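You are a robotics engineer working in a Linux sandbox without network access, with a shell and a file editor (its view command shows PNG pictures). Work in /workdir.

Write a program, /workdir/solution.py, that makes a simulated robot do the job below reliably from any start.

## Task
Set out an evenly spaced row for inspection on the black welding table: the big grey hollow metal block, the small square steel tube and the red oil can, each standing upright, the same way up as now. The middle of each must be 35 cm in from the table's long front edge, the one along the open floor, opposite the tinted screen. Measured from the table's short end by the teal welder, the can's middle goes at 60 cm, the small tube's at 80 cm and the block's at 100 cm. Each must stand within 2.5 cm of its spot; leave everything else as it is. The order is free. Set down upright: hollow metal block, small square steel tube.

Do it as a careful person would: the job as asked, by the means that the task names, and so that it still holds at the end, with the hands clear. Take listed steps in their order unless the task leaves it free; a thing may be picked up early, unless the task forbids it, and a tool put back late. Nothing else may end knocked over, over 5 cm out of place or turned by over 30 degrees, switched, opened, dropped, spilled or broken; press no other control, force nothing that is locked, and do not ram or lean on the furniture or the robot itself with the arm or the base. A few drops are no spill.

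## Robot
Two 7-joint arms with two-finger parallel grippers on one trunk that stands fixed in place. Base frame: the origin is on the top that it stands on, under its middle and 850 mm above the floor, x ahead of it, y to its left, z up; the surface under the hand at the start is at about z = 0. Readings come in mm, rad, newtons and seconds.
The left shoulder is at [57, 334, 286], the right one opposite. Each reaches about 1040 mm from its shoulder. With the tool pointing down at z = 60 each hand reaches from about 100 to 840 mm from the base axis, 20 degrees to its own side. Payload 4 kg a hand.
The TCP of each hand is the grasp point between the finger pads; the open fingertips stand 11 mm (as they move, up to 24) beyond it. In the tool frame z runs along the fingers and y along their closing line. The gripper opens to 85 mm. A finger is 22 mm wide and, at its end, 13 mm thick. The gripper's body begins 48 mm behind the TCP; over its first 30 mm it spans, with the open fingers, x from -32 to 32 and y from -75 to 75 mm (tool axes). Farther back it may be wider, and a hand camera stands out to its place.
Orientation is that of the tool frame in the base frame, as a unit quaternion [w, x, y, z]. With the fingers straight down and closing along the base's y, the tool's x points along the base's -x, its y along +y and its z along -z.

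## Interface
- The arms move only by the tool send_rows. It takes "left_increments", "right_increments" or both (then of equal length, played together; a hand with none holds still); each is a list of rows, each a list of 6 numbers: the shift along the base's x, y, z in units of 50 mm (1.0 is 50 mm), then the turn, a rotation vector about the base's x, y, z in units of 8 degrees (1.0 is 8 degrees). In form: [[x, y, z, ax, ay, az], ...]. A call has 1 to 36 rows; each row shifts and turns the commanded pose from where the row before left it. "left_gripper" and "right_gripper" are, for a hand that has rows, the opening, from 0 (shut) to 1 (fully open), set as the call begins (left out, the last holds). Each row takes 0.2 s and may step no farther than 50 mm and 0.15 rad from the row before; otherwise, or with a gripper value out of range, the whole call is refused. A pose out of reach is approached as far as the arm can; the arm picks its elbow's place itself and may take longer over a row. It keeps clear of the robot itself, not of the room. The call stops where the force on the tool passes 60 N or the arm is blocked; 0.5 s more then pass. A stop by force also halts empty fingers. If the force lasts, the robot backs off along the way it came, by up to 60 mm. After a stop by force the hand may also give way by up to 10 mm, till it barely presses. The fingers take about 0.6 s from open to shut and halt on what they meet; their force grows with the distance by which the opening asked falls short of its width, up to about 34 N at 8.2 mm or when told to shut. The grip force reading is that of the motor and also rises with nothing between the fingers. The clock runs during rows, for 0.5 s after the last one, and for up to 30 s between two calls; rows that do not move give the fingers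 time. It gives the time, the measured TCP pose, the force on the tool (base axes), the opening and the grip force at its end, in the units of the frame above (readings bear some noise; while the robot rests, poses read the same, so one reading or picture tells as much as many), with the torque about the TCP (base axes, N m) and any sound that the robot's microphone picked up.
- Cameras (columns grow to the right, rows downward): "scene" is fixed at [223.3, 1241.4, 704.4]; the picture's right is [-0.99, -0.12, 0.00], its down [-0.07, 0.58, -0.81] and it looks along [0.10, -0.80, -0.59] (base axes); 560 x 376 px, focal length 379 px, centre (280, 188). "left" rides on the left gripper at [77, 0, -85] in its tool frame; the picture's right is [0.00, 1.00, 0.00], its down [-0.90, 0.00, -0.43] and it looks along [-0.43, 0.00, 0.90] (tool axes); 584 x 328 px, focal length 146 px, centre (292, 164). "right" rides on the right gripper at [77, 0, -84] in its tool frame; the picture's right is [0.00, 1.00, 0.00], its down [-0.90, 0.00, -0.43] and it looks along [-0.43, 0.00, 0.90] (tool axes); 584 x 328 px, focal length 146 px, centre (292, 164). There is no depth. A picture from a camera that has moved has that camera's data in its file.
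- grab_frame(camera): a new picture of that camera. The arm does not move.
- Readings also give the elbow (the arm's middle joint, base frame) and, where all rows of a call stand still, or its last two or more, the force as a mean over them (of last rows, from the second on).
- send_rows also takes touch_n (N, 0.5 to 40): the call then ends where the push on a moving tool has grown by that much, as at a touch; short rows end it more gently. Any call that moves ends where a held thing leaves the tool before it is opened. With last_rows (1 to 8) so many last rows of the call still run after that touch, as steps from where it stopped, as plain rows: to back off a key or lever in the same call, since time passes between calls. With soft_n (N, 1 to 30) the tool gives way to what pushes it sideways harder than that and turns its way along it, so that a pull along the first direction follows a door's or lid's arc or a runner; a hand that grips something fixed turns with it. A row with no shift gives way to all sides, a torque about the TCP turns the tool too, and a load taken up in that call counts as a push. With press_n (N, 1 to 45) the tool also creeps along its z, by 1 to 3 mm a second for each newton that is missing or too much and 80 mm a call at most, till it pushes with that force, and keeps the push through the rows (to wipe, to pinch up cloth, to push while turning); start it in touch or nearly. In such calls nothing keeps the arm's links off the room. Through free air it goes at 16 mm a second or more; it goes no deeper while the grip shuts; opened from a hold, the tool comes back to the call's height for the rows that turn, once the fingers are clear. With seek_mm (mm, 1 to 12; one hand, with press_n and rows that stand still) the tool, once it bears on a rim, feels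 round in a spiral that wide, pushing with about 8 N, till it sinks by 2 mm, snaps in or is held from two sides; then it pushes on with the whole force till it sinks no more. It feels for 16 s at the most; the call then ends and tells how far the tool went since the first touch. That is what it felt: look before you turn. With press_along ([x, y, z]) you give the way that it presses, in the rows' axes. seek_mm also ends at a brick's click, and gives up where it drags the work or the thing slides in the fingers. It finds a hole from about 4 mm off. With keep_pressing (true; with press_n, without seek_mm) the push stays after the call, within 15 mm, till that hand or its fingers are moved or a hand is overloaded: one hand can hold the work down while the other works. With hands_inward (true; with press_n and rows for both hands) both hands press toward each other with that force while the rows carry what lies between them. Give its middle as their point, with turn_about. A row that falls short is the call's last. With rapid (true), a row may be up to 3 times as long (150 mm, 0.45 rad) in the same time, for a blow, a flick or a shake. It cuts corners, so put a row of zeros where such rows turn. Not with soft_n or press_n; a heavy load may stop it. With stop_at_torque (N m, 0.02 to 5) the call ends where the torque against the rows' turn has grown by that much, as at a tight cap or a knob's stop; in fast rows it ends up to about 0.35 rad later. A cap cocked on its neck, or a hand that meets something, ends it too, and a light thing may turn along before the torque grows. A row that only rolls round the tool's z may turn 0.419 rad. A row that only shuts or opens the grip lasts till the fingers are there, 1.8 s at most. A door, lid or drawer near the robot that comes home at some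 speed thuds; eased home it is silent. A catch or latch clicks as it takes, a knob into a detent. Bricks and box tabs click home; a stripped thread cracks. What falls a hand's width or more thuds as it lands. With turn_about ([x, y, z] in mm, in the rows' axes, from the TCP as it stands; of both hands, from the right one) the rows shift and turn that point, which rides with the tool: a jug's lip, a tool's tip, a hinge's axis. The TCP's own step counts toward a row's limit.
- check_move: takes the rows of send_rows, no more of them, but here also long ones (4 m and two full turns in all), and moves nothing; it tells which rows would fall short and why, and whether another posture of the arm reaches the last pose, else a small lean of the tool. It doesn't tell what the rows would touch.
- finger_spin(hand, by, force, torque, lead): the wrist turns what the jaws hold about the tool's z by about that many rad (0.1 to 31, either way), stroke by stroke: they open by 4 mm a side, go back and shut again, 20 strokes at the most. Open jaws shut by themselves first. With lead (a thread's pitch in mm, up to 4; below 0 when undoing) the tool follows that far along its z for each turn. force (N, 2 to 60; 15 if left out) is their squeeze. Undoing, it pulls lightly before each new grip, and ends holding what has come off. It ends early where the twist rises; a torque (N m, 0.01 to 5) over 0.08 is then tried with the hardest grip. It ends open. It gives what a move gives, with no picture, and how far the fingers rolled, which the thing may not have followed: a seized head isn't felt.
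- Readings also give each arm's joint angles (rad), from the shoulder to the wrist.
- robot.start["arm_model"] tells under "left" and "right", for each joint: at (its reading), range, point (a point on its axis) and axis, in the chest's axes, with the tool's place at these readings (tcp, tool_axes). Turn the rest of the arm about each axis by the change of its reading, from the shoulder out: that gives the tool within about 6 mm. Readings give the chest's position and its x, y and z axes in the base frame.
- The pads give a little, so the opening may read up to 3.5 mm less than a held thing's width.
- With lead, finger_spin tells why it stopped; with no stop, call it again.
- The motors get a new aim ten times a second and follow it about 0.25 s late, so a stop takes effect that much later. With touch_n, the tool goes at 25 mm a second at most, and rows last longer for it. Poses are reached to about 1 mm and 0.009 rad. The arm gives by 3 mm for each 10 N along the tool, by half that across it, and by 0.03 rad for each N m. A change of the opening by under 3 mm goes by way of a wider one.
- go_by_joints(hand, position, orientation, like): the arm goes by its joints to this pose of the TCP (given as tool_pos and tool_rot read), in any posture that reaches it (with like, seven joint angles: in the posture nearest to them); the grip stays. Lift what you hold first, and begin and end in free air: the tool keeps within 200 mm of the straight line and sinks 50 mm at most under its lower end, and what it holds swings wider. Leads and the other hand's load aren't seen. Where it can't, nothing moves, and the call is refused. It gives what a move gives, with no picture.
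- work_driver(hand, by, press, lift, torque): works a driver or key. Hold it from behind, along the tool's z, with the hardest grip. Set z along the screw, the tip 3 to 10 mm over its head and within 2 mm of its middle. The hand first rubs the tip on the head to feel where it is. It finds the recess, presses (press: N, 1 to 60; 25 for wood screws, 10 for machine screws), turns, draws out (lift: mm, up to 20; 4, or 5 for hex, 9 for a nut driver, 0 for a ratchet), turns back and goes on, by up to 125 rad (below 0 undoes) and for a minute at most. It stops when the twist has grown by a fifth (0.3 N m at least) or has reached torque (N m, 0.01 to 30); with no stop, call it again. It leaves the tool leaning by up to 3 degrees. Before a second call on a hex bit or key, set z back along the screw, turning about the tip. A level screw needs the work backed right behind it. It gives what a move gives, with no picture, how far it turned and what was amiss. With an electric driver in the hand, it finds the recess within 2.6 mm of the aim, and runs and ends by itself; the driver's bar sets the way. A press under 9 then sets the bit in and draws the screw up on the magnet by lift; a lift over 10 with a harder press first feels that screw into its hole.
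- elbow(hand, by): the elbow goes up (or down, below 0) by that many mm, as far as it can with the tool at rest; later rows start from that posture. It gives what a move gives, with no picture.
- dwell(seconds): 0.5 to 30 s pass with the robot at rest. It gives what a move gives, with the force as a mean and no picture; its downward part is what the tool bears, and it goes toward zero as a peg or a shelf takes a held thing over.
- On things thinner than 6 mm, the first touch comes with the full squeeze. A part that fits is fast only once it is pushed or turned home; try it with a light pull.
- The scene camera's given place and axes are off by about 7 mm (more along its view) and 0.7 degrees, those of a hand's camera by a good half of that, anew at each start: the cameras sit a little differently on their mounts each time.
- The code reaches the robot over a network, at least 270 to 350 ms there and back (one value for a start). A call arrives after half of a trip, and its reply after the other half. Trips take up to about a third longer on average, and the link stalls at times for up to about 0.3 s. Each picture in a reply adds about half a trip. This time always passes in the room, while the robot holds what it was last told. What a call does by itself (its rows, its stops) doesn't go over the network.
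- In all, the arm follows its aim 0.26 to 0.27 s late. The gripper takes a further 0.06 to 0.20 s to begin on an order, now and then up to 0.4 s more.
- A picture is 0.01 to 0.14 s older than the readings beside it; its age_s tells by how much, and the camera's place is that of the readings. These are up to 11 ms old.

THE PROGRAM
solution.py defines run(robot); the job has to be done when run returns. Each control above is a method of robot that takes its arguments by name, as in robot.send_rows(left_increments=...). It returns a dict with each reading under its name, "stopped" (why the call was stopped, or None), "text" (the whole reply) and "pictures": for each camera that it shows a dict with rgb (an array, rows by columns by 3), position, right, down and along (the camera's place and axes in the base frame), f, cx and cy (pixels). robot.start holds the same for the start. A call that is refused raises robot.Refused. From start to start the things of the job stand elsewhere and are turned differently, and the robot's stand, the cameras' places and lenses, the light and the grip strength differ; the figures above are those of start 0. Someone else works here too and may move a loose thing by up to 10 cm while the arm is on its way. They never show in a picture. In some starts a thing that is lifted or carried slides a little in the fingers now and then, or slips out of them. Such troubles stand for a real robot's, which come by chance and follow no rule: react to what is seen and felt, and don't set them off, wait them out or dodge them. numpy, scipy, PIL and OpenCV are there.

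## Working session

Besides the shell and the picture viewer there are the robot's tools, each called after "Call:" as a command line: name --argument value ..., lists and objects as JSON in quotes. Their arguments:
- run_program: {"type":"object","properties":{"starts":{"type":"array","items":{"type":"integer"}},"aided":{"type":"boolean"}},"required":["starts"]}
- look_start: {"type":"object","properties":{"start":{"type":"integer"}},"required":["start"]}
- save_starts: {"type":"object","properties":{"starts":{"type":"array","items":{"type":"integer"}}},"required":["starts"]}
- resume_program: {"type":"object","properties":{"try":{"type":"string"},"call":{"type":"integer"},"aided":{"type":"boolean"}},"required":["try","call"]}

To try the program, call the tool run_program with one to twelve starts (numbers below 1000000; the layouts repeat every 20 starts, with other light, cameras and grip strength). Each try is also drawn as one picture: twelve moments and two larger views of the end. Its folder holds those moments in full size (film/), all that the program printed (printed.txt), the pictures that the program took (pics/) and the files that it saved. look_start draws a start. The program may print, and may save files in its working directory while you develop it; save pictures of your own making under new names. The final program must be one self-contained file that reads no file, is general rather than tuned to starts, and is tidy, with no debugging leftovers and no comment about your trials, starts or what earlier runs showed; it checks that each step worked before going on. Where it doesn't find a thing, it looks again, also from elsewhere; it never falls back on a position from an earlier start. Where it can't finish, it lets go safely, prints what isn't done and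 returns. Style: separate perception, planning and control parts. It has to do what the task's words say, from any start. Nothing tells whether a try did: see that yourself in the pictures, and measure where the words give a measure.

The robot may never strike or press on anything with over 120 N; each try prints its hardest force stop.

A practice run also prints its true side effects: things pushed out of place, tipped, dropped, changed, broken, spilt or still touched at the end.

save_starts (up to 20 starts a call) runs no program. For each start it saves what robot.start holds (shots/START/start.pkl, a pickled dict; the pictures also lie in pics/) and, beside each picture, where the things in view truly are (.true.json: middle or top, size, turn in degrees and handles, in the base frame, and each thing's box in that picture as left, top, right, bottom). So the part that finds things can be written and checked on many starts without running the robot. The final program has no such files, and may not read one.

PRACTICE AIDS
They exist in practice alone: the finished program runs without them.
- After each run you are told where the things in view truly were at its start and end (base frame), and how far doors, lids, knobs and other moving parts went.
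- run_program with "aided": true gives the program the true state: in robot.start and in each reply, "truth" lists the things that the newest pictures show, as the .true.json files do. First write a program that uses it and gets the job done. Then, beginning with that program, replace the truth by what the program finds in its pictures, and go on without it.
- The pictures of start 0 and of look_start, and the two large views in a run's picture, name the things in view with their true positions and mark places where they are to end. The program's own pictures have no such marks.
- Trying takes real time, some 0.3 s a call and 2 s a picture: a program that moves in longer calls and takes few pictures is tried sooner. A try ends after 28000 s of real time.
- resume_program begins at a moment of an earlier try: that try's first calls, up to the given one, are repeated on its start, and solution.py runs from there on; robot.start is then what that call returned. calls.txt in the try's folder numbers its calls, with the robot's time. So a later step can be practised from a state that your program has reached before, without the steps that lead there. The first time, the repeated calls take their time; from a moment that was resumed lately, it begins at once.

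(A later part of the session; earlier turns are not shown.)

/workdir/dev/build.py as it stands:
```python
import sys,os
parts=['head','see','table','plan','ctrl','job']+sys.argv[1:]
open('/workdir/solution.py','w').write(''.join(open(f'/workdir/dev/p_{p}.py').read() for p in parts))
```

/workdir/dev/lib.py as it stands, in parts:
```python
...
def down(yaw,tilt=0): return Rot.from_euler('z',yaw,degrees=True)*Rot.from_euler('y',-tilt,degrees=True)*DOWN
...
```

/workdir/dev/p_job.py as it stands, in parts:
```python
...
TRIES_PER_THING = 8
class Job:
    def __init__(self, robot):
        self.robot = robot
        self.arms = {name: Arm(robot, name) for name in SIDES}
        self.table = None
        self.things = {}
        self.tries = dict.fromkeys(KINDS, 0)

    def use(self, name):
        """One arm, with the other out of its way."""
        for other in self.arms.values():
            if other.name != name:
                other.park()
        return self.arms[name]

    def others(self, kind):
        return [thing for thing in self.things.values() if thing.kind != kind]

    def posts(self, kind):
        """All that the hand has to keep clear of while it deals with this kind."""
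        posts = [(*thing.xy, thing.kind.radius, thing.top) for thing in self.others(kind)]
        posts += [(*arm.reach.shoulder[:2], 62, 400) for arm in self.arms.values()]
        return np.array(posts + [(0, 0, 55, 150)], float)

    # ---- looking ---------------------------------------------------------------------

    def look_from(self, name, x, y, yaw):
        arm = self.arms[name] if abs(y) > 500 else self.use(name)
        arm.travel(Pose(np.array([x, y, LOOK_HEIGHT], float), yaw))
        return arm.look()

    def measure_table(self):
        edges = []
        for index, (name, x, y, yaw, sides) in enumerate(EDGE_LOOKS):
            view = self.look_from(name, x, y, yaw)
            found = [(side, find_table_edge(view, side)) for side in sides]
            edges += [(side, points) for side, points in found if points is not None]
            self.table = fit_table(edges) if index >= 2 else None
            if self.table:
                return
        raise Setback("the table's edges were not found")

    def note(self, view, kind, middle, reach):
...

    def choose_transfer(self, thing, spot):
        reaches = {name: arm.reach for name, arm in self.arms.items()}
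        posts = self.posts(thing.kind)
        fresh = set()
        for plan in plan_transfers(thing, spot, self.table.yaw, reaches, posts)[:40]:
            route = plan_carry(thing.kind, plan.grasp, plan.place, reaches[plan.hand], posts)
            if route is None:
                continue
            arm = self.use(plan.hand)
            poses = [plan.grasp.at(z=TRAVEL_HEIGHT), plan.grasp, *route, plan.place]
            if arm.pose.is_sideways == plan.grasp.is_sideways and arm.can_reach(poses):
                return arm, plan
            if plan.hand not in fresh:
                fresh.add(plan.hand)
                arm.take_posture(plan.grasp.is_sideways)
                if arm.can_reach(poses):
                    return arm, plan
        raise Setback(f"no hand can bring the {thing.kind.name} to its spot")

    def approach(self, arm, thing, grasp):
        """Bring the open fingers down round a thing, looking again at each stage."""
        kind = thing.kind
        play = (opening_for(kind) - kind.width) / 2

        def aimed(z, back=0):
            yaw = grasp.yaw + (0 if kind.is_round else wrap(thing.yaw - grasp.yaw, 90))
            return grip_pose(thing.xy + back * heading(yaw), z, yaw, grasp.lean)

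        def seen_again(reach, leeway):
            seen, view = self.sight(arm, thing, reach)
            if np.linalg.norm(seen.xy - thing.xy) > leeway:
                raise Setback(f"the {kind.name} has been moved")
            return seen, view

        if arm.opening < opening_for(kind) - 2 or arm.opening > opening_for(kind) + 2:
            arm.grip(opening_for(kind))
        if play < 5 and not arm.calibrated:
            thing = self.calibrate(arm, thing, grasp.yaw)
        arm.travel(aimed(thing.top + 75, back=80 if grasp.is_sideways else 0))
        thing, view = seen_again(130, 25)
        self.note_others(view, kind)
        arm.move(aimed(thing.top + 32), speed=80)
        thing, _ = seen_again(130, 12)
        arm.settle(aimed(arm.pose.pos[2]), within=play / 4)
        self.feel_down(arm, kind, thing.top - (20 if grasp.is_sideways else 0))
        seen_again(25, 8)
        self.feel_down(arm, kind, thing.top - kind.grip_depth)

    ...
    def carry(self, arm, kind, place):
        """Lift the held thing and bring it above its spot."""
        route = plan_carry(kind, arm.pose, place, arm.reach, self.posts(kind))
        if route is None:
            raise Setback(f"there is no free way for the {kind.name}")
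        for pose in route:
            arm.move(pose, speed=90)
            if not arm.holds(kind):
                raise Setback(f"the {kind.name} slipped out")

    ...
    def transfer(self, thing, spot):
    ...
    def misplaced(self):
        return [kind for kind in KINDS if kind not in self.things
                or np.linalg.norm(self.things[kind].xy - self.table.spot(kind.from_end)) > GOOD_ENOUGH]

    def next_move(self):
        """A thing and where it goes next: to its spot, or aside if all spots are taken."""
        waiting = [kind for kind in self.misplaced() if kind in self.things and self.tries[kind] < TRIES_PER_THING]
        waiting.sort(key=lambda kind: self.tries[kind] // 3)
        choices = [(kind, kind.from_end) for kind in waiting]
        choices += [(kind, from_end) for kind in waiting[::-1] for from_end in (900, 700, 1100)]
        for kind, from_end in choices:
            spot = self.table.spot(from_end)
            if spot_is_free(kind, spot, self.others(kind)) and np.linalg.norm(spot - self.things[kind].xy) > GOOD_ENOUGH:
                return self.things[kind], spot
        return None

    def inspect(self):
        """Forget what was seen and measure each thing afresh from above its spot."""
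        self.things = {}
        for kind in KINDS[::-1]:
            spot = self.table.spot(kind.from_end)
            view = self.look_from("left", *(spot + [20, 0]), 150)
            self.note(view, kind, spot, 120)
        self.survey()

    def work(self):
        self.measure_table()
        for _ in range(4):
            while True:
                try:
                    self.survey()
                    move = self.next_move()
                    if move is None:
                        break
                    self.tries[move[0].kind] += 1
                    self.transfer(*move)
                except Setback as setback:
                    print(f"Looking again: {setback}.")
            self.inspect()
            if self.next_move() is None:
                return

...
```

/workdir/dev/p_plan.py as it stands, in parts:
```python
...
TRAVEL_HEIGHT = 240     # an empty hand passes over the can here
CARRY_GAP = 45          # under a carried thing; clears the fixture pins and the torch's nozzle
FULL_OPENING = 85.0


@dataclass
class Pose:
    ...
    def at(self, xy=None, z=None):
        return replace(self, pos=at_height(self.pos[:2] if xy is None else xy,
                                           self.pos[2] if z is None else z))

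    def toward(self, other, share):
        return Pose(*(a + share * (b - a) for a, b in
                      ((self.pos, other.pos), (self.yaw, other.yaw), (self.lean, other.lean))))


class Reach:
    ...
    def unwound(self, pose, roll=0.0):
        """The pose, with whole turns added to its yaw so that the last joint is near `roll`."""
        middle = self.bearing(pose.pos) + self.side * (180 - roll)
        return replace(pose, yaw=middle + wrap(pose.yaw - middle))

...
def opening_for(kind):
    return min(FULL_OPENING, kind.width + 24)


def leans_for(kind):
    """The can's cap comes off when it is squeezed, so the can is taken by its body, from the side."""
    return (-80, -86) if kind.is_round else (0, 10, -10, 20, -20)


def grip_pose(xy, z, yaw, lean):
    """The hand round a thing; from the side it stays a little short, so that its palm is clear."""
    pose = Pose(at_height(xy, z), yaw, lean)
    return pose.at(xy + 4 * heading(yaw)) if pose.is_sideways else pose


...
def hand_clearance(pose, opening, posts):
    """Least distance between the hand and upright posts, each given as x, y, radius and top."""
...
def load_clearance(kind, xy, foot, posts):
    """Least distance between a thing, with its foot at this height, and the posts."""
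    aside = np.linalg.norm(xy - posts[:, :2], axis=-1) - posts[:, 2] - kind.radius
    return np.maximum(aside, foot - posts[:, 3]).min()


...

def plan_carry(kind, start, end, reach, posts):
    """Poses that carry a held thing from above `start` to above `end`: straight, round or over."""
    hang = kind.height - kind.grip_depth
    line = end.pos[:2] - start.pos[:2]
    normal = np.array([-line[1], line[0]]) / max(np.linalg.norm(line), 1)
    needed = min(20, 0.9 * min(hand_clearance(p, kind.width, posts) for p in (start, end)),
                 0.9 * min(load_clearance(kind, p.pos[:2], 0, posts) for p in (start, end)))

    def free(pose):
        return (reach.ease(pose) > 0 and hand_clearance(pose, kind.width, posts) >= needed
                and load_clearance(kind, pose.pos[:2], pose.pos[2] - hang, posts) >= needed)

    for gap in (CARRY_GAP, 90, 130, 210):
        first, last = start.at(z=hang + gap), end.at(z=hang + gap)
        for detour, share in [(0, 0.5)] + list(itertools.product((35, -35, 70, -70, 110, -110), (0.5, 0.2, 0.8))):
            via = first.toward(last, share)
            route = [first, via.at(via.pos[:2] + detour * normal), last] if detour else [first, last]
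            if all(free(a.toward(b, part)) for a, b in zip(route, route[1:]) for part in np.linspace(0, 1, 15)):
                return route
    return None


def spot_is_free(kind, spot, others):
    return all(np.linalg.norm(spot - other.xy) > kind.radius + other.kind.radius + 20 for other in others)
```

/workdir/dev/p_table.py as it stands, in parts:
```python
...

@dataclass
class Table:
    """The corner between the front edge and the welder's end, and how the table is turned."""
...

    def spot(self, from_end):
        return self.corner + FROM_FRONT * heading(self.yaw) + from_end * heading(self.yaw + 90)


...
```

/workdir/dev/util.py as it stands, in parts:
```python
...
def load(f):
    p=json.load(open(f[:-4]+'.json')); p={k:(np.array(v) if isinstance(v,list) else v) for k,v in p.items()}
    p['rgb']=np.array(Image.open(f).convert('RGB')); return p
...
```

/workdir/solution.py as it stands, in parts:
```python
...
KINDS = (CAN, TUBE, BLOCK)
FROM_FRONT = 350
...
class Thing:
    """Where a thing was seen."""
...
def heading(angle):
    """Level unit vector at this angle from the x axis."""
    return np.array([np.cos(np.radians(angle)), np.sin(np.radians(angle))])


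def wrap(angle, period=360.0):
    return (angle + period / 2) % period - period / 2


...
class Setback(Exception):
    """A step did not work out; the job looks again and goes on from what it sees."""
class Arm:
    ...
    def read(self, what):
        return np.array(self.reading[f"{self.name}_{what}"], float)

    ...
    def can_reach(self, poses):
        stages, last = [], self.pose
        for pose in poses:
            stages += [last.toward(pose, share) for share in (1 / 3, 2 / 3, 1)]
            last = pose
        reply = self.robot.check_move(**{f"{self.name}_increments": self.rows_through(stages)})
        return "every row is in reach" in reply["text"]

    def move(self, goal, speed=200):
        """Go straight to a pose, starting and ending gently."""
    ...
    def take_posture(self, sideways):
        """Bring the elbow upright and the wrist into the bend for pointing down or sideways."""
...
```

```bash
cd /workdir && cat dev/t_plan.py dev/util.py; cat shots/0/pics/*scene*.true.json | python3 -c "import sys,json; d=json.load(sys.stdin); [print(t) for t in (d if isinstance(d,list) else d.get('things',d))]" | cut -c1-260; ls shots/0 shots/0/pics
```

```text
import sys,time; sys.path.insert(0,'/workdir/dev'); sys.path.insert(0,'/workdir')
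from util import *
import solution as S
np.set_printoptions(suppress=True,precision=0)
NAMES={S.CAN:'penetrating oil can',S.TUBE:'small square tube',S.BLOCK:'hollow metal block'}
for s in range(20):
    st=pickle.load(open(f'/workdir/shots/{s}/start.pkl','rb'))
    class Rb: start=st
    j=S.Job(Rb); tr={}
    for c in ('scene','left','right'):
        for t in json.load(open(f'/workdir/shots/{s}/pics/000_{c}.true.json'))['things']: tr[t['name']]=t
    j.table=S.Table(np.array(tr['welding table middle']['top'][:2])-[375,1185],0)
    j.things={k:S.Thing(k,np.array(tr[n]['centre'][:2]),tr[n]['foot_top_z'][0]+k.height,tr[n]['yaw']) for k,n in NAMES.items()}
    o=f'{s:2d}'
    R={n:a.reach for n,a in j.arms.items()}
    while (m:=j.next_move()):
        th,spot=m; posts=j.posts(th.kind); ps=S.plan_transfers(th,spot,0,R,posts)
        if not ps: o+=' NOPLAN '+th.kind.name; break
        p=ps[0]; r=S.plan_carry(th.kind,p.grasp,p.place,R[p.hand],posts)
        o+=f' | {th.kind.name[-4:]} {p.hand[0]} {p.grasp.yaw:4.0f}>{p.place.yaw:4.0f} l{p.grasp.lean:3d} c{p.cost:.1f} '+('NOROUTE' if r is None else f'n{len(r)} z{r[0].pos[2]:3.0f}')
        j.things[th.kind]=S.Thing(th.kind,spot,th.kind.height,p.place.yaw)
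    print(o)
import numpy as np, cv2, json, pickle, glob, os
from PIL import Image
def load(f):
    p=json.load(open(f[:-4]+'.json')); p={k:(np.array(v) if isinstance(v,list) else v) for k,v in p.items()}
    p['rgb']=np.array(Image.open(f).convert('RGB')); return p
def project(p,P):
    d=np.asarray(P,float)-p['position']; z=d@p['along']
    zz=np.where(z>1,z,np.nan)
    return p['cx']+p['f']*(d@p['right'])/zz, p['cy']+p['f']*(d@p['down'])/zz
def ray(p,u,v):
    return p['along']+p['right']*(u-p['cx'])/p['f']+p['down']*(v-p['cy'])/p['f']
def back(p,u,v,z):
    r=ray(p,u,v); return p['position']+r*(z-p['position'][2])/r[2]
def rect(p,x0,x1,y0,y1,z,res):
    X,Y=np.meshgrid(np.arange(x0,x1,res),np.arange(y0,y1,res),indexing='ij')
    u,v=project(p,np.stack([X,Y,np.full(X.shape,z)],-1))
    return cv2.remap(p['rgb'],np.nan_to_num(u-0.5,nan=-9).astype('f'),np.nan_to_num(v-0.5,nan=-9).astype('f'),cv2.INTER_CUBIC)
def tile(ims,n,f):
    h=max(i.shape[0] for i in ims); w=max(i.shape[1] for i in ims)
    W=np.zeros(((len(ims)+n-1)//n*h,n*w,3),np.uint8)
    for k,i in enumerate(ims):
        if i.ndim==2: i=np.dstack([i]*3)
        W[k//n*h:k//n*h+i.shape[0],k%n*w:k%n*w+i.shape[1]]=i
    Image.fromarray(W).save(f)
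{'name': 'hollow metal block', 'centre': [542.0, 241.0, 56.0], 'size': [80.0, 80.0, 96.0], 'yaw': -90.0, 'tilt': 0, 'foot_top_z': [8.0, 105.0], 'box': [204, 141, 237, 181]}
{'name': 'welding table middle', 'top': [250.0, 360.0, 0.0], 'size': [840.0, 220.0], 'yaw': -90.0}
{'name': 'small square tube', 'centre': [313.0, 58.0, 30.0], 'size': [40.0, 40.0, 60.0], 'yaw': 159.0, 'tilt': 0, 'foot_top_z': [0.0, 60.0], 'box': [290, 133, 305, 154]}
{'name': 'penetrating oil can', 'centre': [330.0, -110.0, 81.0], 'size': [66.0, 66.0, 162.0], 'yaw': -90.0, 'tilt': 0, 'foot_top_z': [0.0, 162.0], 'box': [288, 99, 306, 133]}
{'name': 'welding table tool side', 'top': [520.0, -440.0, 0.0], 'size': [720.0, 740.0], 'yaw': -90.0}
{'name': 'lid', 'centre': [330.0, -110.0, 153.0], 'size': [66.0, 66.0, 46.0], 'yaw': -90.0, 'tilt': 0, 'foot_top_z': [130.0, 176.0], 'box': [289, 83, 306, 101]}
{'name': 'knurled fixture pin', 'centre': [500.0, 350.0, 9.0], 'size': [23.0, 23.0, 48.0], 'yaw': -19.0, 'tilt': 0, 'foot_top_z': [-15.0, 33.0], 'box': [224, 185, 232, 195]}
{'name': 'flat fixture stop', 'centre': [500.0, 378.0, 6.0], 'size': [112.0, 50.0, 12.0], 'yaw': -90.0, 'tilt': 0, 'foot_top_z': [0.0, 12.0], 'box': [213, 187, 238, 214]}
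{'name': 'steel base plate', 'centre': [544.0, 242.0, 4.0], 'size': [157.0, 160.0, 8.0], 'yaw': -90.0, 'tilt': 0, 'foot_top_z': [0.0, 8.0], 'box': [192, 160, 251, 191]}
{'name': 'knurled fixture pin', 'centre': [500.0, 400.0, 9.0], 'size': [23.0, 23.0, 48.0], 'yaw': -90.0, 'tilt': 0, 'foot_top_z': [-15.0, 33.0], 'box': [219, 195, 228, 206]}
{'name': 'gas nozzle', 'centre': [463.0, -178.0, 27.0], 'size': [22.0, 22.0, 74.0], 'yaw': -30.0, 'tilt': 90, 'foot_top_z': [16.0, 38.0], 'box': [259, 108, 273, 119]}
{'name': 'knurled fixture pin', 'centre': [600.0, 350.0, 9.0], 'size': [23.0, 23.0, 48.0], 'yaw': 18.0, 'tilt': 0, 'foot_top_z': [-15.0, 33.0], 'box': [191, 183, 199, 193]}
{'name': 'flat fixture stop', 'centre': [600.0, 378.0, 6.0], 'size': [112.0, 50.0, 12.0], 'yaw': -90.0, 'tilt': 0, 'foot_top_z': [0.0, 12.0], 'box': [179, 185, 207, 212]}
{'name': 'knurled fixture pin', 'centre': [600.0, 400.0, 9.0], 'size': [23.0, 23.0, 48.0], 'yaw': -53.0, 'tilt': 0, 'foot_top_z': [-15.0, 33.0], 'box': [186, 193, 195, 203]}
{'name': 'knurled fixture pin', 'centre': [650.0, 250.0, 9.0], 'size': [23.0, 23.0, 48.0], 'yaw': -16.0, 'tilt': 0, 'foot_top_z': [-15.0, 33.0], 'box': [186, 165, 193, 174]}
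{'name': 'flat fixture stop', 'centre': [650.0, 228.0, 6.0], 'size': [112.0, 50.0, 12.0], 'yaw': -90.0, 'tilt': 0, 'foot_top_z': [0.0, 12.0], 'box': [179, 159, 204, 181]}
shots/0:
pics
start.pkl

shots/0/pics:
000_left.json
000_left.png
000_left.true.json
000_right.json
000_right.png
000_right.true.json
000_scene.json
000_scene.png
000_scene.true.json
```

View /workdir/start0/pics/000_scene.png

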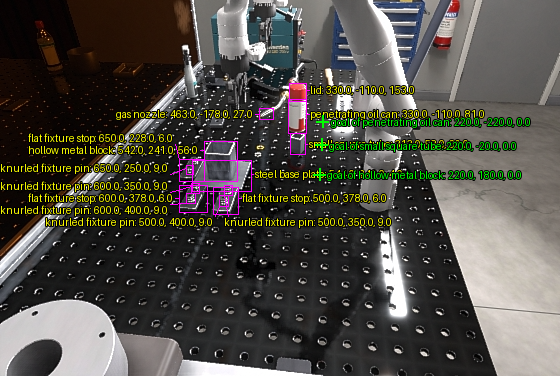

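```bash
cd /workdir && time python3 dev/t_plan.py; python3 - <<'E'
import json
for s in range(20):
    tr={}
    for c in ('scene','left','right'):
        for t in json.load(open(f'/workdir/shots/{s}/pics/000_{c}.true.json'))['things']: tr[t['name']]=t
    f=lambda n: [int(v) for v in tr[n]['centre'][:2]] if n in tr else None
    print(s,'can',f('penetrating oil can'),'tube',f('small square tube'),int(tr['small square tube']['yaw']),'blk',f('hollow metal block'),tr['hollow metal block']['yaw'],'noz',f('gas nozzle'), [ (n,f(n)) for n in tr if n not in ('penetrating oil can','small square tube','hollow metal block','gas nozzle','lid','knurled fixture pin','flat fixture stop','steel base plate') and 'centre' in tr[n]])
E
```

```text
 0 |  can l   30>  45 l-80 c2.7 n2 z117 | tube l  159> 180 l  0 c0.5 n2 z 85 | lock l   90>  90 l 20 c1.3 n2 z119
 1 |  can l  195>  60 l-80 c0.9 n3 z117 | tube l   71>  90 l 10 c0.8 n2 z 85 | lock l   90>  90 l 20 c1.3 n2 z119
 2 |  can l  195>  45 l-80 c1.1 n3 z162 | tube l    7>   0 l  0 c0.0 n2 z 85 | lock l   90>  90 l 20 c1.3 n2 z119
 3 |  can l  195>  90 l-80 c5.9 n3 z162 | tube l   59>  90 l  0 c0.2 n2 z 85 | lock l   90>  90 l 20 c1.3 n2 z119
 4 |  can l  195>  45 l-80 c1.0 n3 z117 | tube l   35>   0 l  0 c0.3 n2 z 85 | lock l   90>  90 l 20 c1.3 n2 z119
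 5 |  can l   30>  45 l-80 c0.8 n2 z117 | tube l  130>  90 l 10 c0.9 n2 z 85 | lock l   90>  90 l 20 c1.3 n2 z119
 6 |  can l  195>  45 l-80 c1.6 n3 z117 | tube l  170> 180 l  0 c0.3 n2 z 85 | lock l   90>  90 l 20 c1.3 n2 z119
 7 |  can l  180>  90 l-80 c3.2 n3 z162 | tube l  202> 180 l  0 c0.1 n2 z 85 | lock l   90>  90 l 10 c0.7 n2 z119
 8 |  can l  195> 180 l-80 c3.0 n2 z117 | tube r -196>-180 l  0 c0.6 n2 z 85 | lock l   90> 165 l 20 c2.2 n2 z119
 9 |  can l  195> 180 l-80 c0.3 n2 z117 | tube l   89>  90 l  0 c0.3 n2 z 85 | lock l  180> 180 l 10 c0.9 n2 z119
10 |  can r  -90> -90 l-80 c2.9 n2 z117 | tube l  216> 180 l  0 c0.4 n2 z 85 | lock l   90>  90 l 10 c0.7 n2 z119
11 |  can l  165>  45 l-80 c0.8 n2 z117 | tube l  155> 180 l  0 c0.7 n2 z 85 | lock l   90>  90 l 20 c1.3 n2 z119
12 |  can l   60>  90 l-80 c0.2 n2 z117 | tube l  180> 180 l  0 c0.0 n2 z 85 | lock l   90>  90 l 10 c0.7 n2 z119
13 |  can l  195> 180 l-80 c2.7 n2 z117 | tube r   -5>   0 l  0 c0.5 n2 z 85 | lock l   90> 165 l 20 c2.2 n2 z119
14 |  can l  195>  45 l-80 c5.6 n3 z117 | tube l   58>  90 l  0 c0.2 n2 z 85 | lock l   90>  90 l 20 c1.3 n2 z119
15 |  can l   75>  60 l-80 c2.4 n2 z117 | tube l  186> 180 l 10 c0.7 n2 z 85 | lock l   90>  90 l 20 c1.3 n2 z119
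16 |  can l   45>  45 l-80 c0.0 n2 z117 | tube l  165> 180 l 10 c0.8 n2 z 85 | lock l   90>  90 l 20 c1.3 n2 z119
17 |  can l  195>  30 l-80 c5.8 n3 z162 | tube l   19>   0 l  0 c0.1 n2 z 85 | lock l   90>  90 l 20 c1.3 n2 z119
18 |  can l  195>  30 l-80 c5.6 n3 z162 | tube l   80>  90 l  0 c0.1 n2 z 85 | lock l   90>  90 l 20 c1.3 n2 z119
19 |  can l   30>  45 l-80 c2.7 n2 z117 | tube l  152> 180 l 10 c0.9 n2 z 85 | lock l   90>  90 l 20 c1.3 n2 z119
0 can [330, -110] tube [313, 58] 159 blk [542, 241] -90.0 noz [463, -178] []
1 can [389, -79] tube [226, 85] 71 blk [543, 241] -90.0 noz [463, -178] []
2 can [337, -77] tube [342, 55] -173 blk [543, 241] -90.0 noz [463, -178] []
3 can [330, -110] tube [353, -20] 149 blk [543, 241] -90.0 noz [463, -178] []
4 can [412, -82] tube [326, 57] 125 blk [542, 241] -90.0 noz [463, -178] []
5 can [200, -146] tube [277, 47] -140 blk [543, 241] -90.0 noz [463, -178] []
6 can [396, -72] tube [312, 52] 80 blk [542, 241] -90.0 noz [463, -178] []
7 can [363, -131] tube [336, 9] 112 blk [542, 191] -90.0 noz [463, -228] [('welding torch', [499, -433]), ('torch trigger', [389, -535])]
8 can [330, -60] tube [340, 49] 164 blk [542, 291] -90.0 noz [463, -128] []
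9 can [380, -60] tube [402, 71] -91 blk [593, 291] -90.0 noz None []
10 can [380, -110] tube [373, 120] 126 blk [593, 241] -90.0 noz [513, -178] []
11 can [501, -71] tube [361, 126] 155 blk [543, 241] -90.0 noz [463, -178] []
12 can [168, -137] tube [365, -117] 180 blk [543, 191] -90.0 noz [463, -228] [('welding torch', [499, -433])]
13 can [330, -60] tube [355, 210] -5 blk [543, 291] -90.0 noz [463, -128] []
14 can [362, -77] tube [299, 11] 58 blk [543, 241] -90.0 noz [463, -178] [('welding torch', [499, -383])]
15 can [330, -110] tube [293, 146] -174 blk [543, 241] -90.0 noz [463, -178] []
16 can [199, -155] tube [229, 100] -15 blk [543, 241] -90.0 noz [463, -178] []
17 can [330, -110] tube [305, -6] -71 blk [543, 241] -90.0 noz [463, -178] [('welding torch', [499, -383])]
18 can [330, -110] tube [315, 4] 170 blk [543, 241] -90.0 noz [463, -178] [('welding torch', [499, -383]), ('torch trigger', [389, -485])]
19 can [330, -110] tube [330, 147] 152 blk [543, 241] -90.0 noz [463, -178] []
real	0m29.281s
user	0m26.778s
sys	0m0.482s
```

```bash
cd /workdir && python3 - <<'E'
s=open('dev/p_plan.py').read()
i=s.index('@dataclass\nclass Transfer:')
s=s[:i]+'''def plan_carry(kind, start, end, reach, posts):
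    """Poses that carry a held thing from above `start` to above `end`: straight, round or over."""
    hang = kind.height - kind.grip_depth
    line = end.pos[:2] - start.pos[:2]
    normal = np.array([-line[1], line[0]]) / max(np.linalg.norm(line), 1)
    needed = min(20, 0.9 * min(hand_clearance(p, kind.width, posts) for p in (start, end)),
                 0.9 * min(load_clearance(kind, p.pos[:2], 0, posts) for p in (start, end)))
    detours = [(0, 0.5), *itertools.product((35, -35, 70, -70, 110, -110), (0.5, 0.2, 0.8))]

    def free(pose):
        return (load_clearance(kind, pose.pos[:2], pose.pos[2] - hang, posts) >= needed
                and hand_clearance(pose, kind.width, posts) >= needed and reach.ease(pose) > 0)

    for gap in (CARRY_GAP, 90, 130, 210):
        first, last = start.at(z=hang + gap), end.at(z=hang + gap)
        for detour, share in detours:
            via = first.toward(last, share)
            route = [first, via.at(via.pos[:2] + detour * normal), last] if detour else [first, last]
            if all(free(a.toward(b, part)) for a, b in zip(route, route[1:]) for part in np.linspace(0, 1, 15)):
                return route
    return None


@dataclass
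class Transfer:
    """How one hand takes a thing, carries it and sets it down."""
    hand: str
    grasp: Pose
    place: Pose
    cost: float
    route: list = None


class Planner:
    """Chooses hands, grips, ways and the order of the work."""

    def __init__(self, table, reaches):
        self.table, self.reaches = table, reaches

    def posts(self, others):
        """All that a hand has to keep clear of: the other things, and the robot's own stands."""
        posts = [(*thing.xy, thing.kind.radius, thing.top) for thing in others]
        posts += [(*reach.shoulder[:2], 62, 400) for reach in self.reaches.values()]
        return np.array(posts + [(0, 0, 55, 150)], float)

    def grips(self, thing, spot, posts):
        """All pairs of a grasp and a place pose that a hand reaches, without a route yet."""
        kind, square = thing.kind, self.table.yaw
        grasp_yaws = np.arange(0, 360, 15) if kind.is_round else thing.yaw + np.arange(0, 360, 90)

        def rated(reach, xy, z, yaws, lean):
            for yaw in yaws:
                pose = reach.unwound(grip_pose(xy, z, yaw, lean))
                ease = min(reach.ease(pose), reach.ease(pose.at(z=TRAVEL_HEIGHT)))
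                room = hand_clearance(pose, opening_for(kind), posts)
                if ease > 0 and room > 2:
                    yield pose, 3 * (1 - ease) + max(0, 45 - room) / 8

        for (name, reach), lean in itertools.product(self.reaches.items(), leans_for(kind)):
            grasps = rated(reach, thing.xy, thing.top - kind.grip_depth, grasp_yaws, lean)
            places = rated(reach, spot, kind.height - kind.grip_depth, square + np.arange(0, 360, 15), lean)
            for (grasp, grasp_cost), (place, place_cost) in itertools.product(grasps, places):
                askew = 0 if kind.is_round else abs(wrap(place.yaw - square, 90)) / 45
                cost = (grasp_cost + place_cost + askew + abs(lean - leans_for(kind)[0]) / 15
                        + abs(place.yaw - grasp.yaw) / 150 + 0.5 * (name == "right"))
                yield Transfer(name, grasp, place, cost)

    def transfers(self, thing, spot, others):
        """Ways to bring an upright thing to a spot, the best first."""
        kind, posts = thing.kind, self.posts(others)
        if any(np.linalg.norm(spot - other.xy) < kind.radius + other.kind.radius + 20 for other in others):
            return
        plans = sorted(self.grips(thing, spot, posts), key=lambda plan: plan.cost)[:40]
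        while plans:
            plan = plans.pop(0)
            if plan.route:
                yield plan
                continue
            plan.route = plan_carry(kind, plan.grasp, plan.place, self.reaches[plan.hand], posts)
            if plan.route:
                plan.cost += 0.3 * (len(plan.route) - 2) + (plan.route[0].pos[2] - plan.place.pos[2] - CARRY_GAP) / 25
                plans = sorted([plan, *plans], key=lambda plan: plan.cost)

    def cost_of(self, moves, things):
        """What a series of (kind, spot) moves would cost; endless if one of them cannot be made."""
        things, total = dict(things), 0.0
        for kind, spot in moves:
            thing = things.pop(kind)
            plan = next(self.transfers(thing, spot, things.values()), None)
            if plan is None:
                return np.inf
            things[kind] = Thing(kind, spot, kind.height, plan.place.yaw)
            total += plan.cost
        return total

    def next_move(self, waiting, things):
        """The kind that goes next and where to: to its spot, or to a stopover if none can go there."""
        homes = [(kind, self.table.spot(kind.from_end)) for kind in waiting]
        for count in range(len(homes), 0, -1):
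            series = {moves: self.cost_of([homes[k] for k in moves], things)
                      for moves in itertools.permutations(range(len(homes)), count)}
            best = min(series, key=series.get)
            if series[best] < np.inf:
                return homes[best[0]]
        stopovers = [self.table.spot(from_end, from_front) for from_end, from_front in STOPOVERS]
        for (kind, _), stopover, home in itertools.product(homes, stopovers, homes):
            if self.cost_of([(kind, stopover), home], things) < np.inf:
                return kind, stopover
        return None
'''
s=s.replace("FULL_OPENING = 85.0\n","FULL_OPENING = 85.0\nSTOPOVERS = ((900, 450), (720, 450), (800, 500), (900, 350), (700, 350))   # from end and front\n")
open('dev/p_plan.py','w').write(s)
s=open('dev/p_table.py').read()
s=s.replace('''    def spot(self, from_end):
        return self.corner + FROM_FRONT * heading(self.yaw)''','''    def spot(self, from_end, from_front=FROM_FRONT):
        return self.corner + from_front * heading(self.yaw)''')
open('dev/p_table.py','w').write(s)

s=open('dev/p_job.py').read()
a=s.index('    def posts(self, kind):'); b=s.index('    # ---- looking')
s=s[:a]+s[b:]
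s=s.replace("        self.table = None\n","        self.table = self.planner = None\n")
s=s.replace('''            if self.table:
                return
''','''            if self.table:
                self.planner = Planner(self.table, {name: arm.reach for name, arm in self.arms.items()})
                return
''')
a=s.index('    def choose_transfer('); b=s.index('    def approach(')
s=s[:a]+'''    def choose_transfer(self, thing, spot):
        """The best plan that the arm, as it stands or after a change of posture, really reaches."""
        fresh = set()
        for plan in self.planner.transfers(thing, spot, self.others(thing.kind)):
            arm = self.use(plan.hand)
            poses = [plan.grasp.at(z=TRAVEL_HEIGHT), plan.grasp, *plan.route, plan.place]
            if arm.pose.is_sideways == plan.grasp.is_sideways and arm.can_reach(poses):
                return arm, plan
            if plan.hand not in fresh:
                fresh.add(plan.hand)
                arm.take_posture(plan.grasp.is_sideways)
                if arm.can_reach(poses):
                    return arm, plan
        raise Setback(f"no hand can bring the {thing.kind.name} to its spot")

'''+s[b:]
s=s.replace("arm.reach, self.posts(kind))","arm.reach, self.planner.posts(self.others(kind)))")
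a=s.index('    def next_move('); b=s.index('    def inspect(')
s=s[:a]+'''    def next_move(self):
        waiting = [kind for kind in self.misplaced() if kind in self.things and self.tries[kind] < TRIES_PER_THING]
        return self.planner.next_move(waiting, self.things)

'''+s[b:]
s=s.replace('''                    self.tries[move[0].kind] += 1
                    self.transfer(*move)
''','''                    kind, spot = move
                    self.tries[kind] += 1
                    self.transfer(self.things[kind], spot)
''')
open('dev/p_job.py','w').write(s)
E
cat > dev/t_plan.py <<'E'
import sys,time; sys.path.insert(0,'/workdir/dev'); sys.path.insert(0,'/workdir')
from util import *
import solution as S
from multiprocessing import Pool
np.set_printoptions(suppress=True,precision=0)
NAMES={S.CAN:'penetrating oil can',S.TUBE:'small square tube',S.BLOCK:'hollow metal block'}
def one(a):
    s,seed=a
    st=pickle.load(open(f'/workdir/shots/{s}/start.pkl','rb'))
    class Rb: start=st
    j=S.Job(Rb); tr={}
    for c in ('scene','left','right'):
        for t in json.load(open(f'/workdir/shots/{s}/pics/000_{c}.true.json'))['things']: tr[t['name']]=t
    j.table=S.Table(np.array(tr['welding table middle']['top'][:2])-[375,1185],0)
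    j.planner=S.Planner(j.table,{n:a.reach for n,a in j.arms.items()})
    j.things={k:S.Thing(k,np.array(tr[n]['centre'][:2]),tr[n]['foot_top_z'][0]+k.height,tr[n]['yaw']) for k,n in NAMES.items()}
    o=f'{s:2d}'
    if seed:
        r=np.random.default_rng(seed*100+s); k=S.KINDS[r.integers(3)]
        while True:
            xy=j.things[k].xy+S.heading(r.uniform(0,360))*r.uniform(50,100)
            if all(np.linalg.norm(xy-t.xy)>t.kind.radius+k.radius+15 for t in j.others(k)): break
        j.things[k].xy=xy; j.things[k].yaw+=r.uniform(-30,30); o+=f' {k.name[-4:]}{xy}'
    t0=time.process_time(); n=0; worst=0
    while (m:=j.next_move()) and n<7:
        k,spot=m; th=j.things[k]; n+=1
        p=next(j.planner.transfers(th,spot,j.others(k))); r=p.route; worst=max(worst,p.cost)
        o+=f' | {th.kind.name[-4:]} {p.hand[0]} {p.grasp.yaw:4.0f}>{p.place.yaw:4.0f} l{p.grasp.lean:3d} c{p.cost:.1f} n{len(r)} z{r[0].pos[2]:3.0f}'
        j.things[th.kind]=S.Thing(th.kind,spot,th.kind.height,p.place.yaw)
    if j.misplaced(): o+=' FAIL'
    return (o+f' {time.process_time()-t0:.0f}s') if (not seed or worst>4 or n>3 or j.misplaced()) else None
seeds=[int(v) for v in sys.argv[1:]] or [0]
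with Pool(os.cpu_count()) as P:
    for o in P.map(one,[(s,k) for k in seeds for s in range(20)]):
        if o: print(o)
E
nproc; python3 dev/build.py debug; time OMP_NUM_THREADS=1 python3 dev/t_plan.py
```

```text
2
 0 | lock l   90>  90 l 20 c1.3 n2 z119 |  can l   45>  45 l-80 c1.0 n2 z117 | tube l  159> 180 l  0 c0.6 n2 z 85 12s
 1 | tube l   71>  90 l 10 c0.8 n2 z 85 | lock l   90>  90 l 20 c1.3 n2 z119 |  can l   60>  45 l-80 c0.1 n2 z117 7s
 2 |  can l  195> 165 l-80 c2.6 n2 z117 | tube l    7>   0 l  0 c0.0 n2 z 85 | lock l   90>  90 l 20 c1.3 n2 z119 15s
 3 | tube r -121> -90 l 10 c2.5 n2 z 85 | lock l   90>  90 l 20 c1.3 n2 z119 |  can l   45>  45 l-80 c0.7 n2 z117 12s
 4 | tube l   35>   0 l  0 c0.3 n2 z 85 | lock l   90>  90 l 20 c1.3 n2 z119 |  can l   60>  45 l-80 c0.2 n2 z117 12s
 5 |  can l   30>  45 l-80 c0.8 n2 z117 | tube l  130>  90 l 10 c0.9 n2 z 85 | lock l   90>  90 l 20 c1.3 n2 z119 19s
 6 | tube l  -10>   0 l  0 c0.9 n2 z 85 | lock l   90>  90 l 20 c1.3 n2 z119 |  can l   60>  45 l-80 c0.1 n2 z117 11s
 7 | tube l   22>   0 l  0 c0.5 n2 z 85 | lock l   90>  90 l 10 c0.7 n2 z119 |  can l   60>  45 l-80 c0.1 n2 z117 12s
 8 | tube r -106> -90 l 10 c1.3 n2 z 85 | lock l   90> 165 l 20 c2.2 n2 z119 |  can l   45>  45 l-80 c1.0 n2 z117 11s
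 9 |  can l  195> 180 l-80 c0.3 n2 z117 | tube l   89>  90 l  0 c0.3 n2 z 85 | lock l  180> 180 l 10 c0.9 n2 z119 12s
10 | tube l   36>   0 l  0 c0.4 n2 z 85 | lock l   90>  90 l 10 c0.7 n2 z119 |  can l   60>  45 l-80 c1.1 n2 z117 12s
11 | tube l  155> 180 l  0 c0.7 n2 z 85 | lock l   90>  90 l 20 c1.3 n2 z119 |  can l   75>  45 l-80 c0.2 n2 z117 11s
12 |  can l   60>  90 l-80 c0.2 n2 z117 | tube l  180> 180 l  0 c0.0 n2 z 85 | lock l   90>  90 l 10 c0.7 n2 z119 26s
13 | lock l   90> 165 l 20 c2.5 n3 z119 |  can l   60>  60 l-80 c0.0 n2 z117 | tube r -185>-180 l  0 c0.5 n2 z 85 18s
14 | tube r  -32> -90 l 10 c1.6 n2 z 85 | lock l   90>  90 l 20 c1.3 n2 z119 |  can l   60>  45 l-80 c0.1 n2 z117 11s
15 | tube r  -84> -90 l 10 c1.2 n2 z 85 | lock l   90>  90 l 20 c1.3 n2 z119 |  can l   45>  45 l-80 c0.7 n2 z117 8s
16 |  can l   45>  45 l-80 c0.0 n2 z117 | tube l  165> 180 l 10 c0.8 n2 z 85 | lock l   90>  90 l 20 c1.3 n2 z119 13s
17 | tube r  -71> -90 l 10 c1.3 n2 z 85 | lock l   90>  90 l 20 c1.3 n2 z119 |  can l   45>  45 l-80 c0.7 n2 z117 11s
18 | tube r -100> -90 l 10 c1.2 n2 z 85 | lock l   90>  90 l 20 c1.3 n2 z119 |  can l   45>  45 l-80 c0.7 n2 z117 11s
19 | tube r  -28> -90 l 10 c1.6 n2 z 85 | lock l   90>  90 l 20 c1.3 n2 z119 |  can l   45>  45 l-80 c0.7 n2 z117 18s
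real	2m28.573s
user	4m24.900s
sys	0m1.001s
```

Call:
run_program --starts '[21,23,28,32]' --aided true

```text
start 21: the program ran to its end; ended at 431 s after 192 calls; force stops 0; side effects: none; picture: runs/008_start21/film.png
truly, at the start (base frame, mm): hollow metal block middle [543.0, 241.0, 56.0], turned -90.0 degrees; welding table middle top [250.0, 360.0, 0.0], turned -90.0 degrees; small square tube middle [226.0, 85.0, 30.0], turned 71.0 degrees; penetrating oil can middle [389.0, -79.0, 81.0], turned -1.0 degrees; welding table tool side top [520.0, -440.0, 0.0], turned -90.0 degrees; lid middle [389.0, -79.0, 153.0], turned -1.0 degrees; gas nozzle middle [463.0, -178.0, 27.0], turned -30.0 degrees; knurled fixture pin middle [500.0, 350.0, 9.0], turned -19.0 degrees; knurled fixture pin middle [600.0, 350.0, 9.0], turned 18.0 degrees; steel base plate middle [544.0, 242.0, 4.0], turned -90.0 degrees; knurled fixture pin middle [500.0, 400.0, 9.0], turned -90.0 degrees; flat fixture stop middle [500.0, 377.0, 6.0], turned -90.0 degrees; knurled fixture pin middle [600.0, 400.0, 9.0], turned -53.0 degrees; flat fixture stop middle [600.0, 377.0, 6.0], turned -90.0 degrees; knurled fixture pin middle [650.0, 250.0, 9.0], turned -16.0 degrees; flat fixture stop middle [650.0, 227.0, 6.0], turned -90.0 degrees
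truly, at the end (base frame, mm): hollow metal block middle [234.0, 187.0, 48.0], turned -89.0 degrees; welding table middle top [250.0, 360.0, 0.0], turned -90.0 degrees; small square tube middle [222.0, -20.0, 30.0], turned 1.0 degrees; penetrating oil can middle [223.0, -217.0, 81.0], turned -15.0 degrees; welding table tool side top [520.0, -440.0, 0.0], turned -90.0 degrees; lid middle [223.0, -217.0, 153.0], turned -15.0 degrees; torch trigger middle [389.0, -485.0, 53.0], slid to -0.0 (shut 0.0, open 3.0); wire brush middle [210.0, -600.0, 20.0], turned -85.0 degrees; welding torch middle [499.0, -383.0, 27.0], turned -30.0 degrees; gas nozzle middle [463.0, -178.0, 27.0], turned -30.0 degrees
truly, parts that move: torch trigger slides from 0 (shut) to 3 (open) mm: -0 at the start, -0 to -0 on the way, -0 at the end; anti-spatter spray bottle trigger turns from 0 (shut) to 20 (open) degrees: -0 at the start, -0 to -0 on the way, -0 at the end
Looking again: the small square tube has been moved.
Looking again: the left arm was stopped: stopped in row 1 (left hand): the held thing left the tool; the commanded pose is now the measured one.
Looking again: the hollow metal block is not where it was.
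Looking again: the hollow metal block is not where it was.
Looking again: the hollow metal block is not where it was.
Looking again: the hollow metal block is not where it was.
Looking again: the hollow metal block is not where it was.
Looking again: the hollow metal block is not where it was.
Looking again: the hollow metal block is not where it was.
Done: the oil can stands 4 mm from its spot.
Done: the small square tube stands 6 mm from its spot.
Done: the hollow metal block stands 13 mm from its spot.

start 23: the program ran to its end; ended at 227 s after 85 calls; force stops 0; side effects: none; picture: runs/008_start23/film.png
truly, at the start (base frame, mm): hollow metal block middle [543.0, 241.0, 56.0], turned -90.0 degrees; welding table middle top [250.0, 360.0, 0.0], turned -90.0 degrees; small square tube middle [353.0, -20.0, 30.0], turned 149.0 degrees; penetrating oil can middle [330.0, -110.0, 81.0], turned -90.0 degrees; welding table tool side top [520.0, -440.0, 0.0], turned -90.0 degrees; steel base plate middle [544.0, 242.0, 4.0], turned -90.0 degrees; lid middle [330.0, -110.0, 153.0], turned -90.0 degrees; knurled fixture pin middle [500.0, 350.0, 9.0], turned -19.0 degrees; knurled fixture pin middle [650.0, 200.0, 9.0], turned 55.0 degrees; knurled fixture pin middle [650.0, 250.0, 9.0], turned -16.0 degrees; flat fixture stop middle [650.0, 227.0, 6.0], turned -90.0 degrees; gas nozzle middle [463.0, -178.0, 27.0], turned -30.0 degrees; knurled fixture pin middle [600.0, 350.0, 9.0], turned 18.0 degrees; flat fixture stop middle [500.0, 377.0, 6.0], turned -90.0 degrees; knurled fixture pin middle [500.0, 400.0, 9.0], turned -90.0 degrees; flat fixture stop middle [600.0, 377.0, 6.0], turned -90.0 degrees
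truly, at the end (base frame, mm): hollow metal block middle [226.0, 179.0, 48.0], turned -90.0 degrees; welding table middle top [250.0, 360.0, 0.0], turned -90.0 degrees; small square tube middle [226.0, -26.0, 30.0], turned -179.0 degrees; penetrating oil can middle [227.0, -224.0, 81.0], turned -90.0 degrees; welding table tool side top [520.0, -440.0, 0.0], turned -90.0 degrees; lid middle [227.0, -224.0, 153.0], turned -90.0 degrees; torch trigger middle [389.0, -485.0, 53.0], slid to -0.0 (shut 0.0, open 3.0); wire brush middle [210.0, -600.0, 20.0], turned -85.0 degrees; welding torch middle [499.0, -383.0, 27.0], turned -30.0 degrees; gas nozzle middle [463.0, -178.0, 27.0], turned -30.0 degrees
truly, parts that move: torch trigger slides from 0 (shut) to 3 (open) mm: -0 at the start, -0 to -0 on the way, -0 at the end; anti-spatter spray bottle trigger turns from 0 (shut) to 20 (open) degrees: -0 at the start, -0 to -0 on the way, -0 at the end
Done: the oil can stands 5 mm from its spot.
Done: the small square tube stands 5 mm from its spot.
Done: the hollow metal block stands 1 mm from its spot.

start 28: the program ran to its end; ended at 630 s after 256 calls; force stops 0; side effects: none; picture: runs/008_start28/film.png
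truly, at the start (base frame, mm): hollow metal block middle [543.0, 291.0, 56.0], turned -90.0 degrees; welding table middle top [250.0, 410.0, 0.0], turned -90.0 degrees; small square tube middle [340.0, 49.0, 30.0], turned 164.0 degrees; penetrating oil can middle [330.0, -60.0, 81.0], turned -90.0 degrees; welding table tool side top [520.0, -390.0, 0.0], turned -90.0 degrees; lid middle [330.0, -60.0, 153.0], turned -90.0 degrees; gas nozzle middle [463.0, -128.0, 27.0], turned -30.0 degrees; knurled fixture pin middle [500.0, 400.0, 9.0], turned -19.0 degrees; steel base plate middle [544.0, 292.0, 4.0], turned -90.0 degrees; flat fixture stop middle [500.0, 427.0, 6.0], turned -90.0 degrees; knurled fixture pin middle [500.0, 450.0, 9.0], turned -90.0 degrees; knurled fixture pin middle [600.0, 400.0, 9.0], turned 18.0 degrees; knurled fixture pin middle [650.0, 300.0, 9.0], turned -16.0 degrees; knurled fixture pin middle [650.0, 250.0, 9.0], turned 55.0 degrees; flat fixture stop middle [600.0, 427.0, 6.0], turned -90.0 degrees; flat fixture stop middle [650.0, 277.0, 6.0], turned -90.0 degrees
truly, at the end (base frame, mm): hollow metal block middle [225.0, 229.0, 48.0], turned -15.0 degrees; welding table middle top [250.0, 410.0, 0.0], turned -90.0 degrees; small square tube middle [217.0, 29.0, 30.0], turned -179.0 degrees; penetrating oil can middle [223.0, -170.0, 81.0], turned -104.0 degrees; welding table tool side top [520.0, -390.0, 0.0], turned -90.0 degrees; lid middle [223.0, -170.0, 153.0], turned -104.0 degrees; torch trigger middle [389.0, -435.0, 53.0], slid to -0.0 (shut 0.0, open 3.0); wire brush middle [210.0, -550.0, 20.0], turned -85.0 degrees; welding torch middle [499.0, -333.0, 27.0], turned -30.0 degrees; gas nozzle middle [463.0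, -128.0, 27.0], turned -30.0 degrees
truly, parts that move: torch trigger slides from 0 (shut) to 3 (open) mm: -0 at the start, -0 to -0 on the way, -0 at the end; anti-spatter spray bottle trigger turns from 0 (shut) to 20 (open) degrees: -0 at the start, -0 to -0 on the way, -0 at the end
Looking again: the oil can has been moved.
Done: the oil can stands 1 mm from its spot.
Done: the small square tube stands 6 mm from its spot.
Done: the hollow metal block stands 3 mm from its spot.

start 32: the program ran to its end; ended at 537 s after 238 calls; force stops 0; side effects: none; picture: runs/008_start32/film.png
truly, at the start (base frame, mm): hollow metal block middle [543.0, 191.0, 56.0], turned -90.0 degrees; welding table middle top [250.0, 310.0, 0.0], turned -90.0 degrees; small square tube middle [365.0, -117.0, 30.0], turned 180.0 degrees; penetrating oil can middle [168.0, -137.0, 81.0], turned -89.0 degrees; welding table tool side top [520.0, -490.0, 0.0], turned -90.0 degrees; steel base plate middle [544.0, 192.0, 4.0], turned -90.0 degrees; gas nozzle middle [463.0, -228.0, 27.0], turned -30.0 degrees; knurled fixture pin middle [650.0, 150.0, 9.0], turned 55.0 degrees; knurled fixture pin middle [500.0, 300.0, 9.0], turned -19.0 degrees; flat fixture stop middle [650.0, 177.0, 6.0], turned -90.0 degrees; knurled fixture pin middle [650.0, 200.0, 9.0], turned -16.0 degrees; flat fixture stop middle [500.0, 327.0, 6.0], turned -90.0 degrees; knurled fixture pin middle [600.0, 300.0, 9.0], turned 18.0 degrees; knurled fixture pin middle [500.0, 350.0, 9.0], turned -90.0 degrees; flat fixture stop middle [657.0, -192.0, 6.0], turned -84.0 degrees; flat fixture stop middle [600.0, 327.0, 6.0], turned -90.0 degrees
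truly, at the end (base frame, mm): hollow metal block middle [543.0, 191.0, 56.0], turned -90.0 degrees; welding table middle top [250.0, 310.0, 0.0], turned -90.0 degrees; small square tube middle [230.0, -83.0, 30.0], turned 179.0 degrees; penetrating oil can middle [224.0, -289.0, 81.0], turned -51.0 degrees; welding table tool side top [520.0, -490.0, 0.0], turned -90.0 degrees; torch trigger middle [389.0, -535.0, 53.0], slid to -0.0 (shut 0.0, open 3.0); lid middle [224.0, -289.0, 153.0], turned -51.0 degrees; welding torch middle [499.0, -433.0, 27.0], turned -30.0 degrees; wire brush middle [210.0, -650.0, 20.0], turned -85.0 degrees; steel base plate middle [544.0, 192.0, 4.0], turned -90.0 degrees; knurled fixture pin middle [650.0, 150.0, 9.0], turned 55.0 degrees; knurled fixture pin middle [500.0, 300.0, 9.0], turned -19.0 degrees; knurled fixture pin middle [650.0, 200.0, 9.0], turned -16.0 degrees; flat fixture stop middle [650.0, 177.0, 6.0], turned -90.0 degrees; knurled fixture pin middle [600.0, 300.0, 9.0], turned 18.0 degrees; flat fixture stop middle [500.0, 327.0, 6.0], turned -90.0 degrees
truly, parts that move: torch trigger slides from 0 (shut) to 3 (open) mm: -0 at the start, -0 to -0 on the way, -0 at the end; anti-spatter spray bottle trigger turns from 0 (shut) to 20 (open) degrees: -0 at the start, -0 to -0 on the way, -0 at the end
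Looking again: the oil can has been moved.
Looking again: the hollow metal block is not where it was.
Looking again: the hollow metal block is not where it was.
Looking again: the hollow metal block is not where it was.
Looking again: the hollow metal block is not where it was.
Looking again: the hollow metal block is not where it was.
Looking again: the hollow metal block is not where it was.
Looking again: the hollow metal block is not where it was.
Looking again: the hollow metal block is not where it was.
Done: the oil can stands 8 mm from its spot.
Done: the small square tube stands 4 mm from its spot.
NOT DONE: the hollow metal block stands 323 mm from its spot.
```

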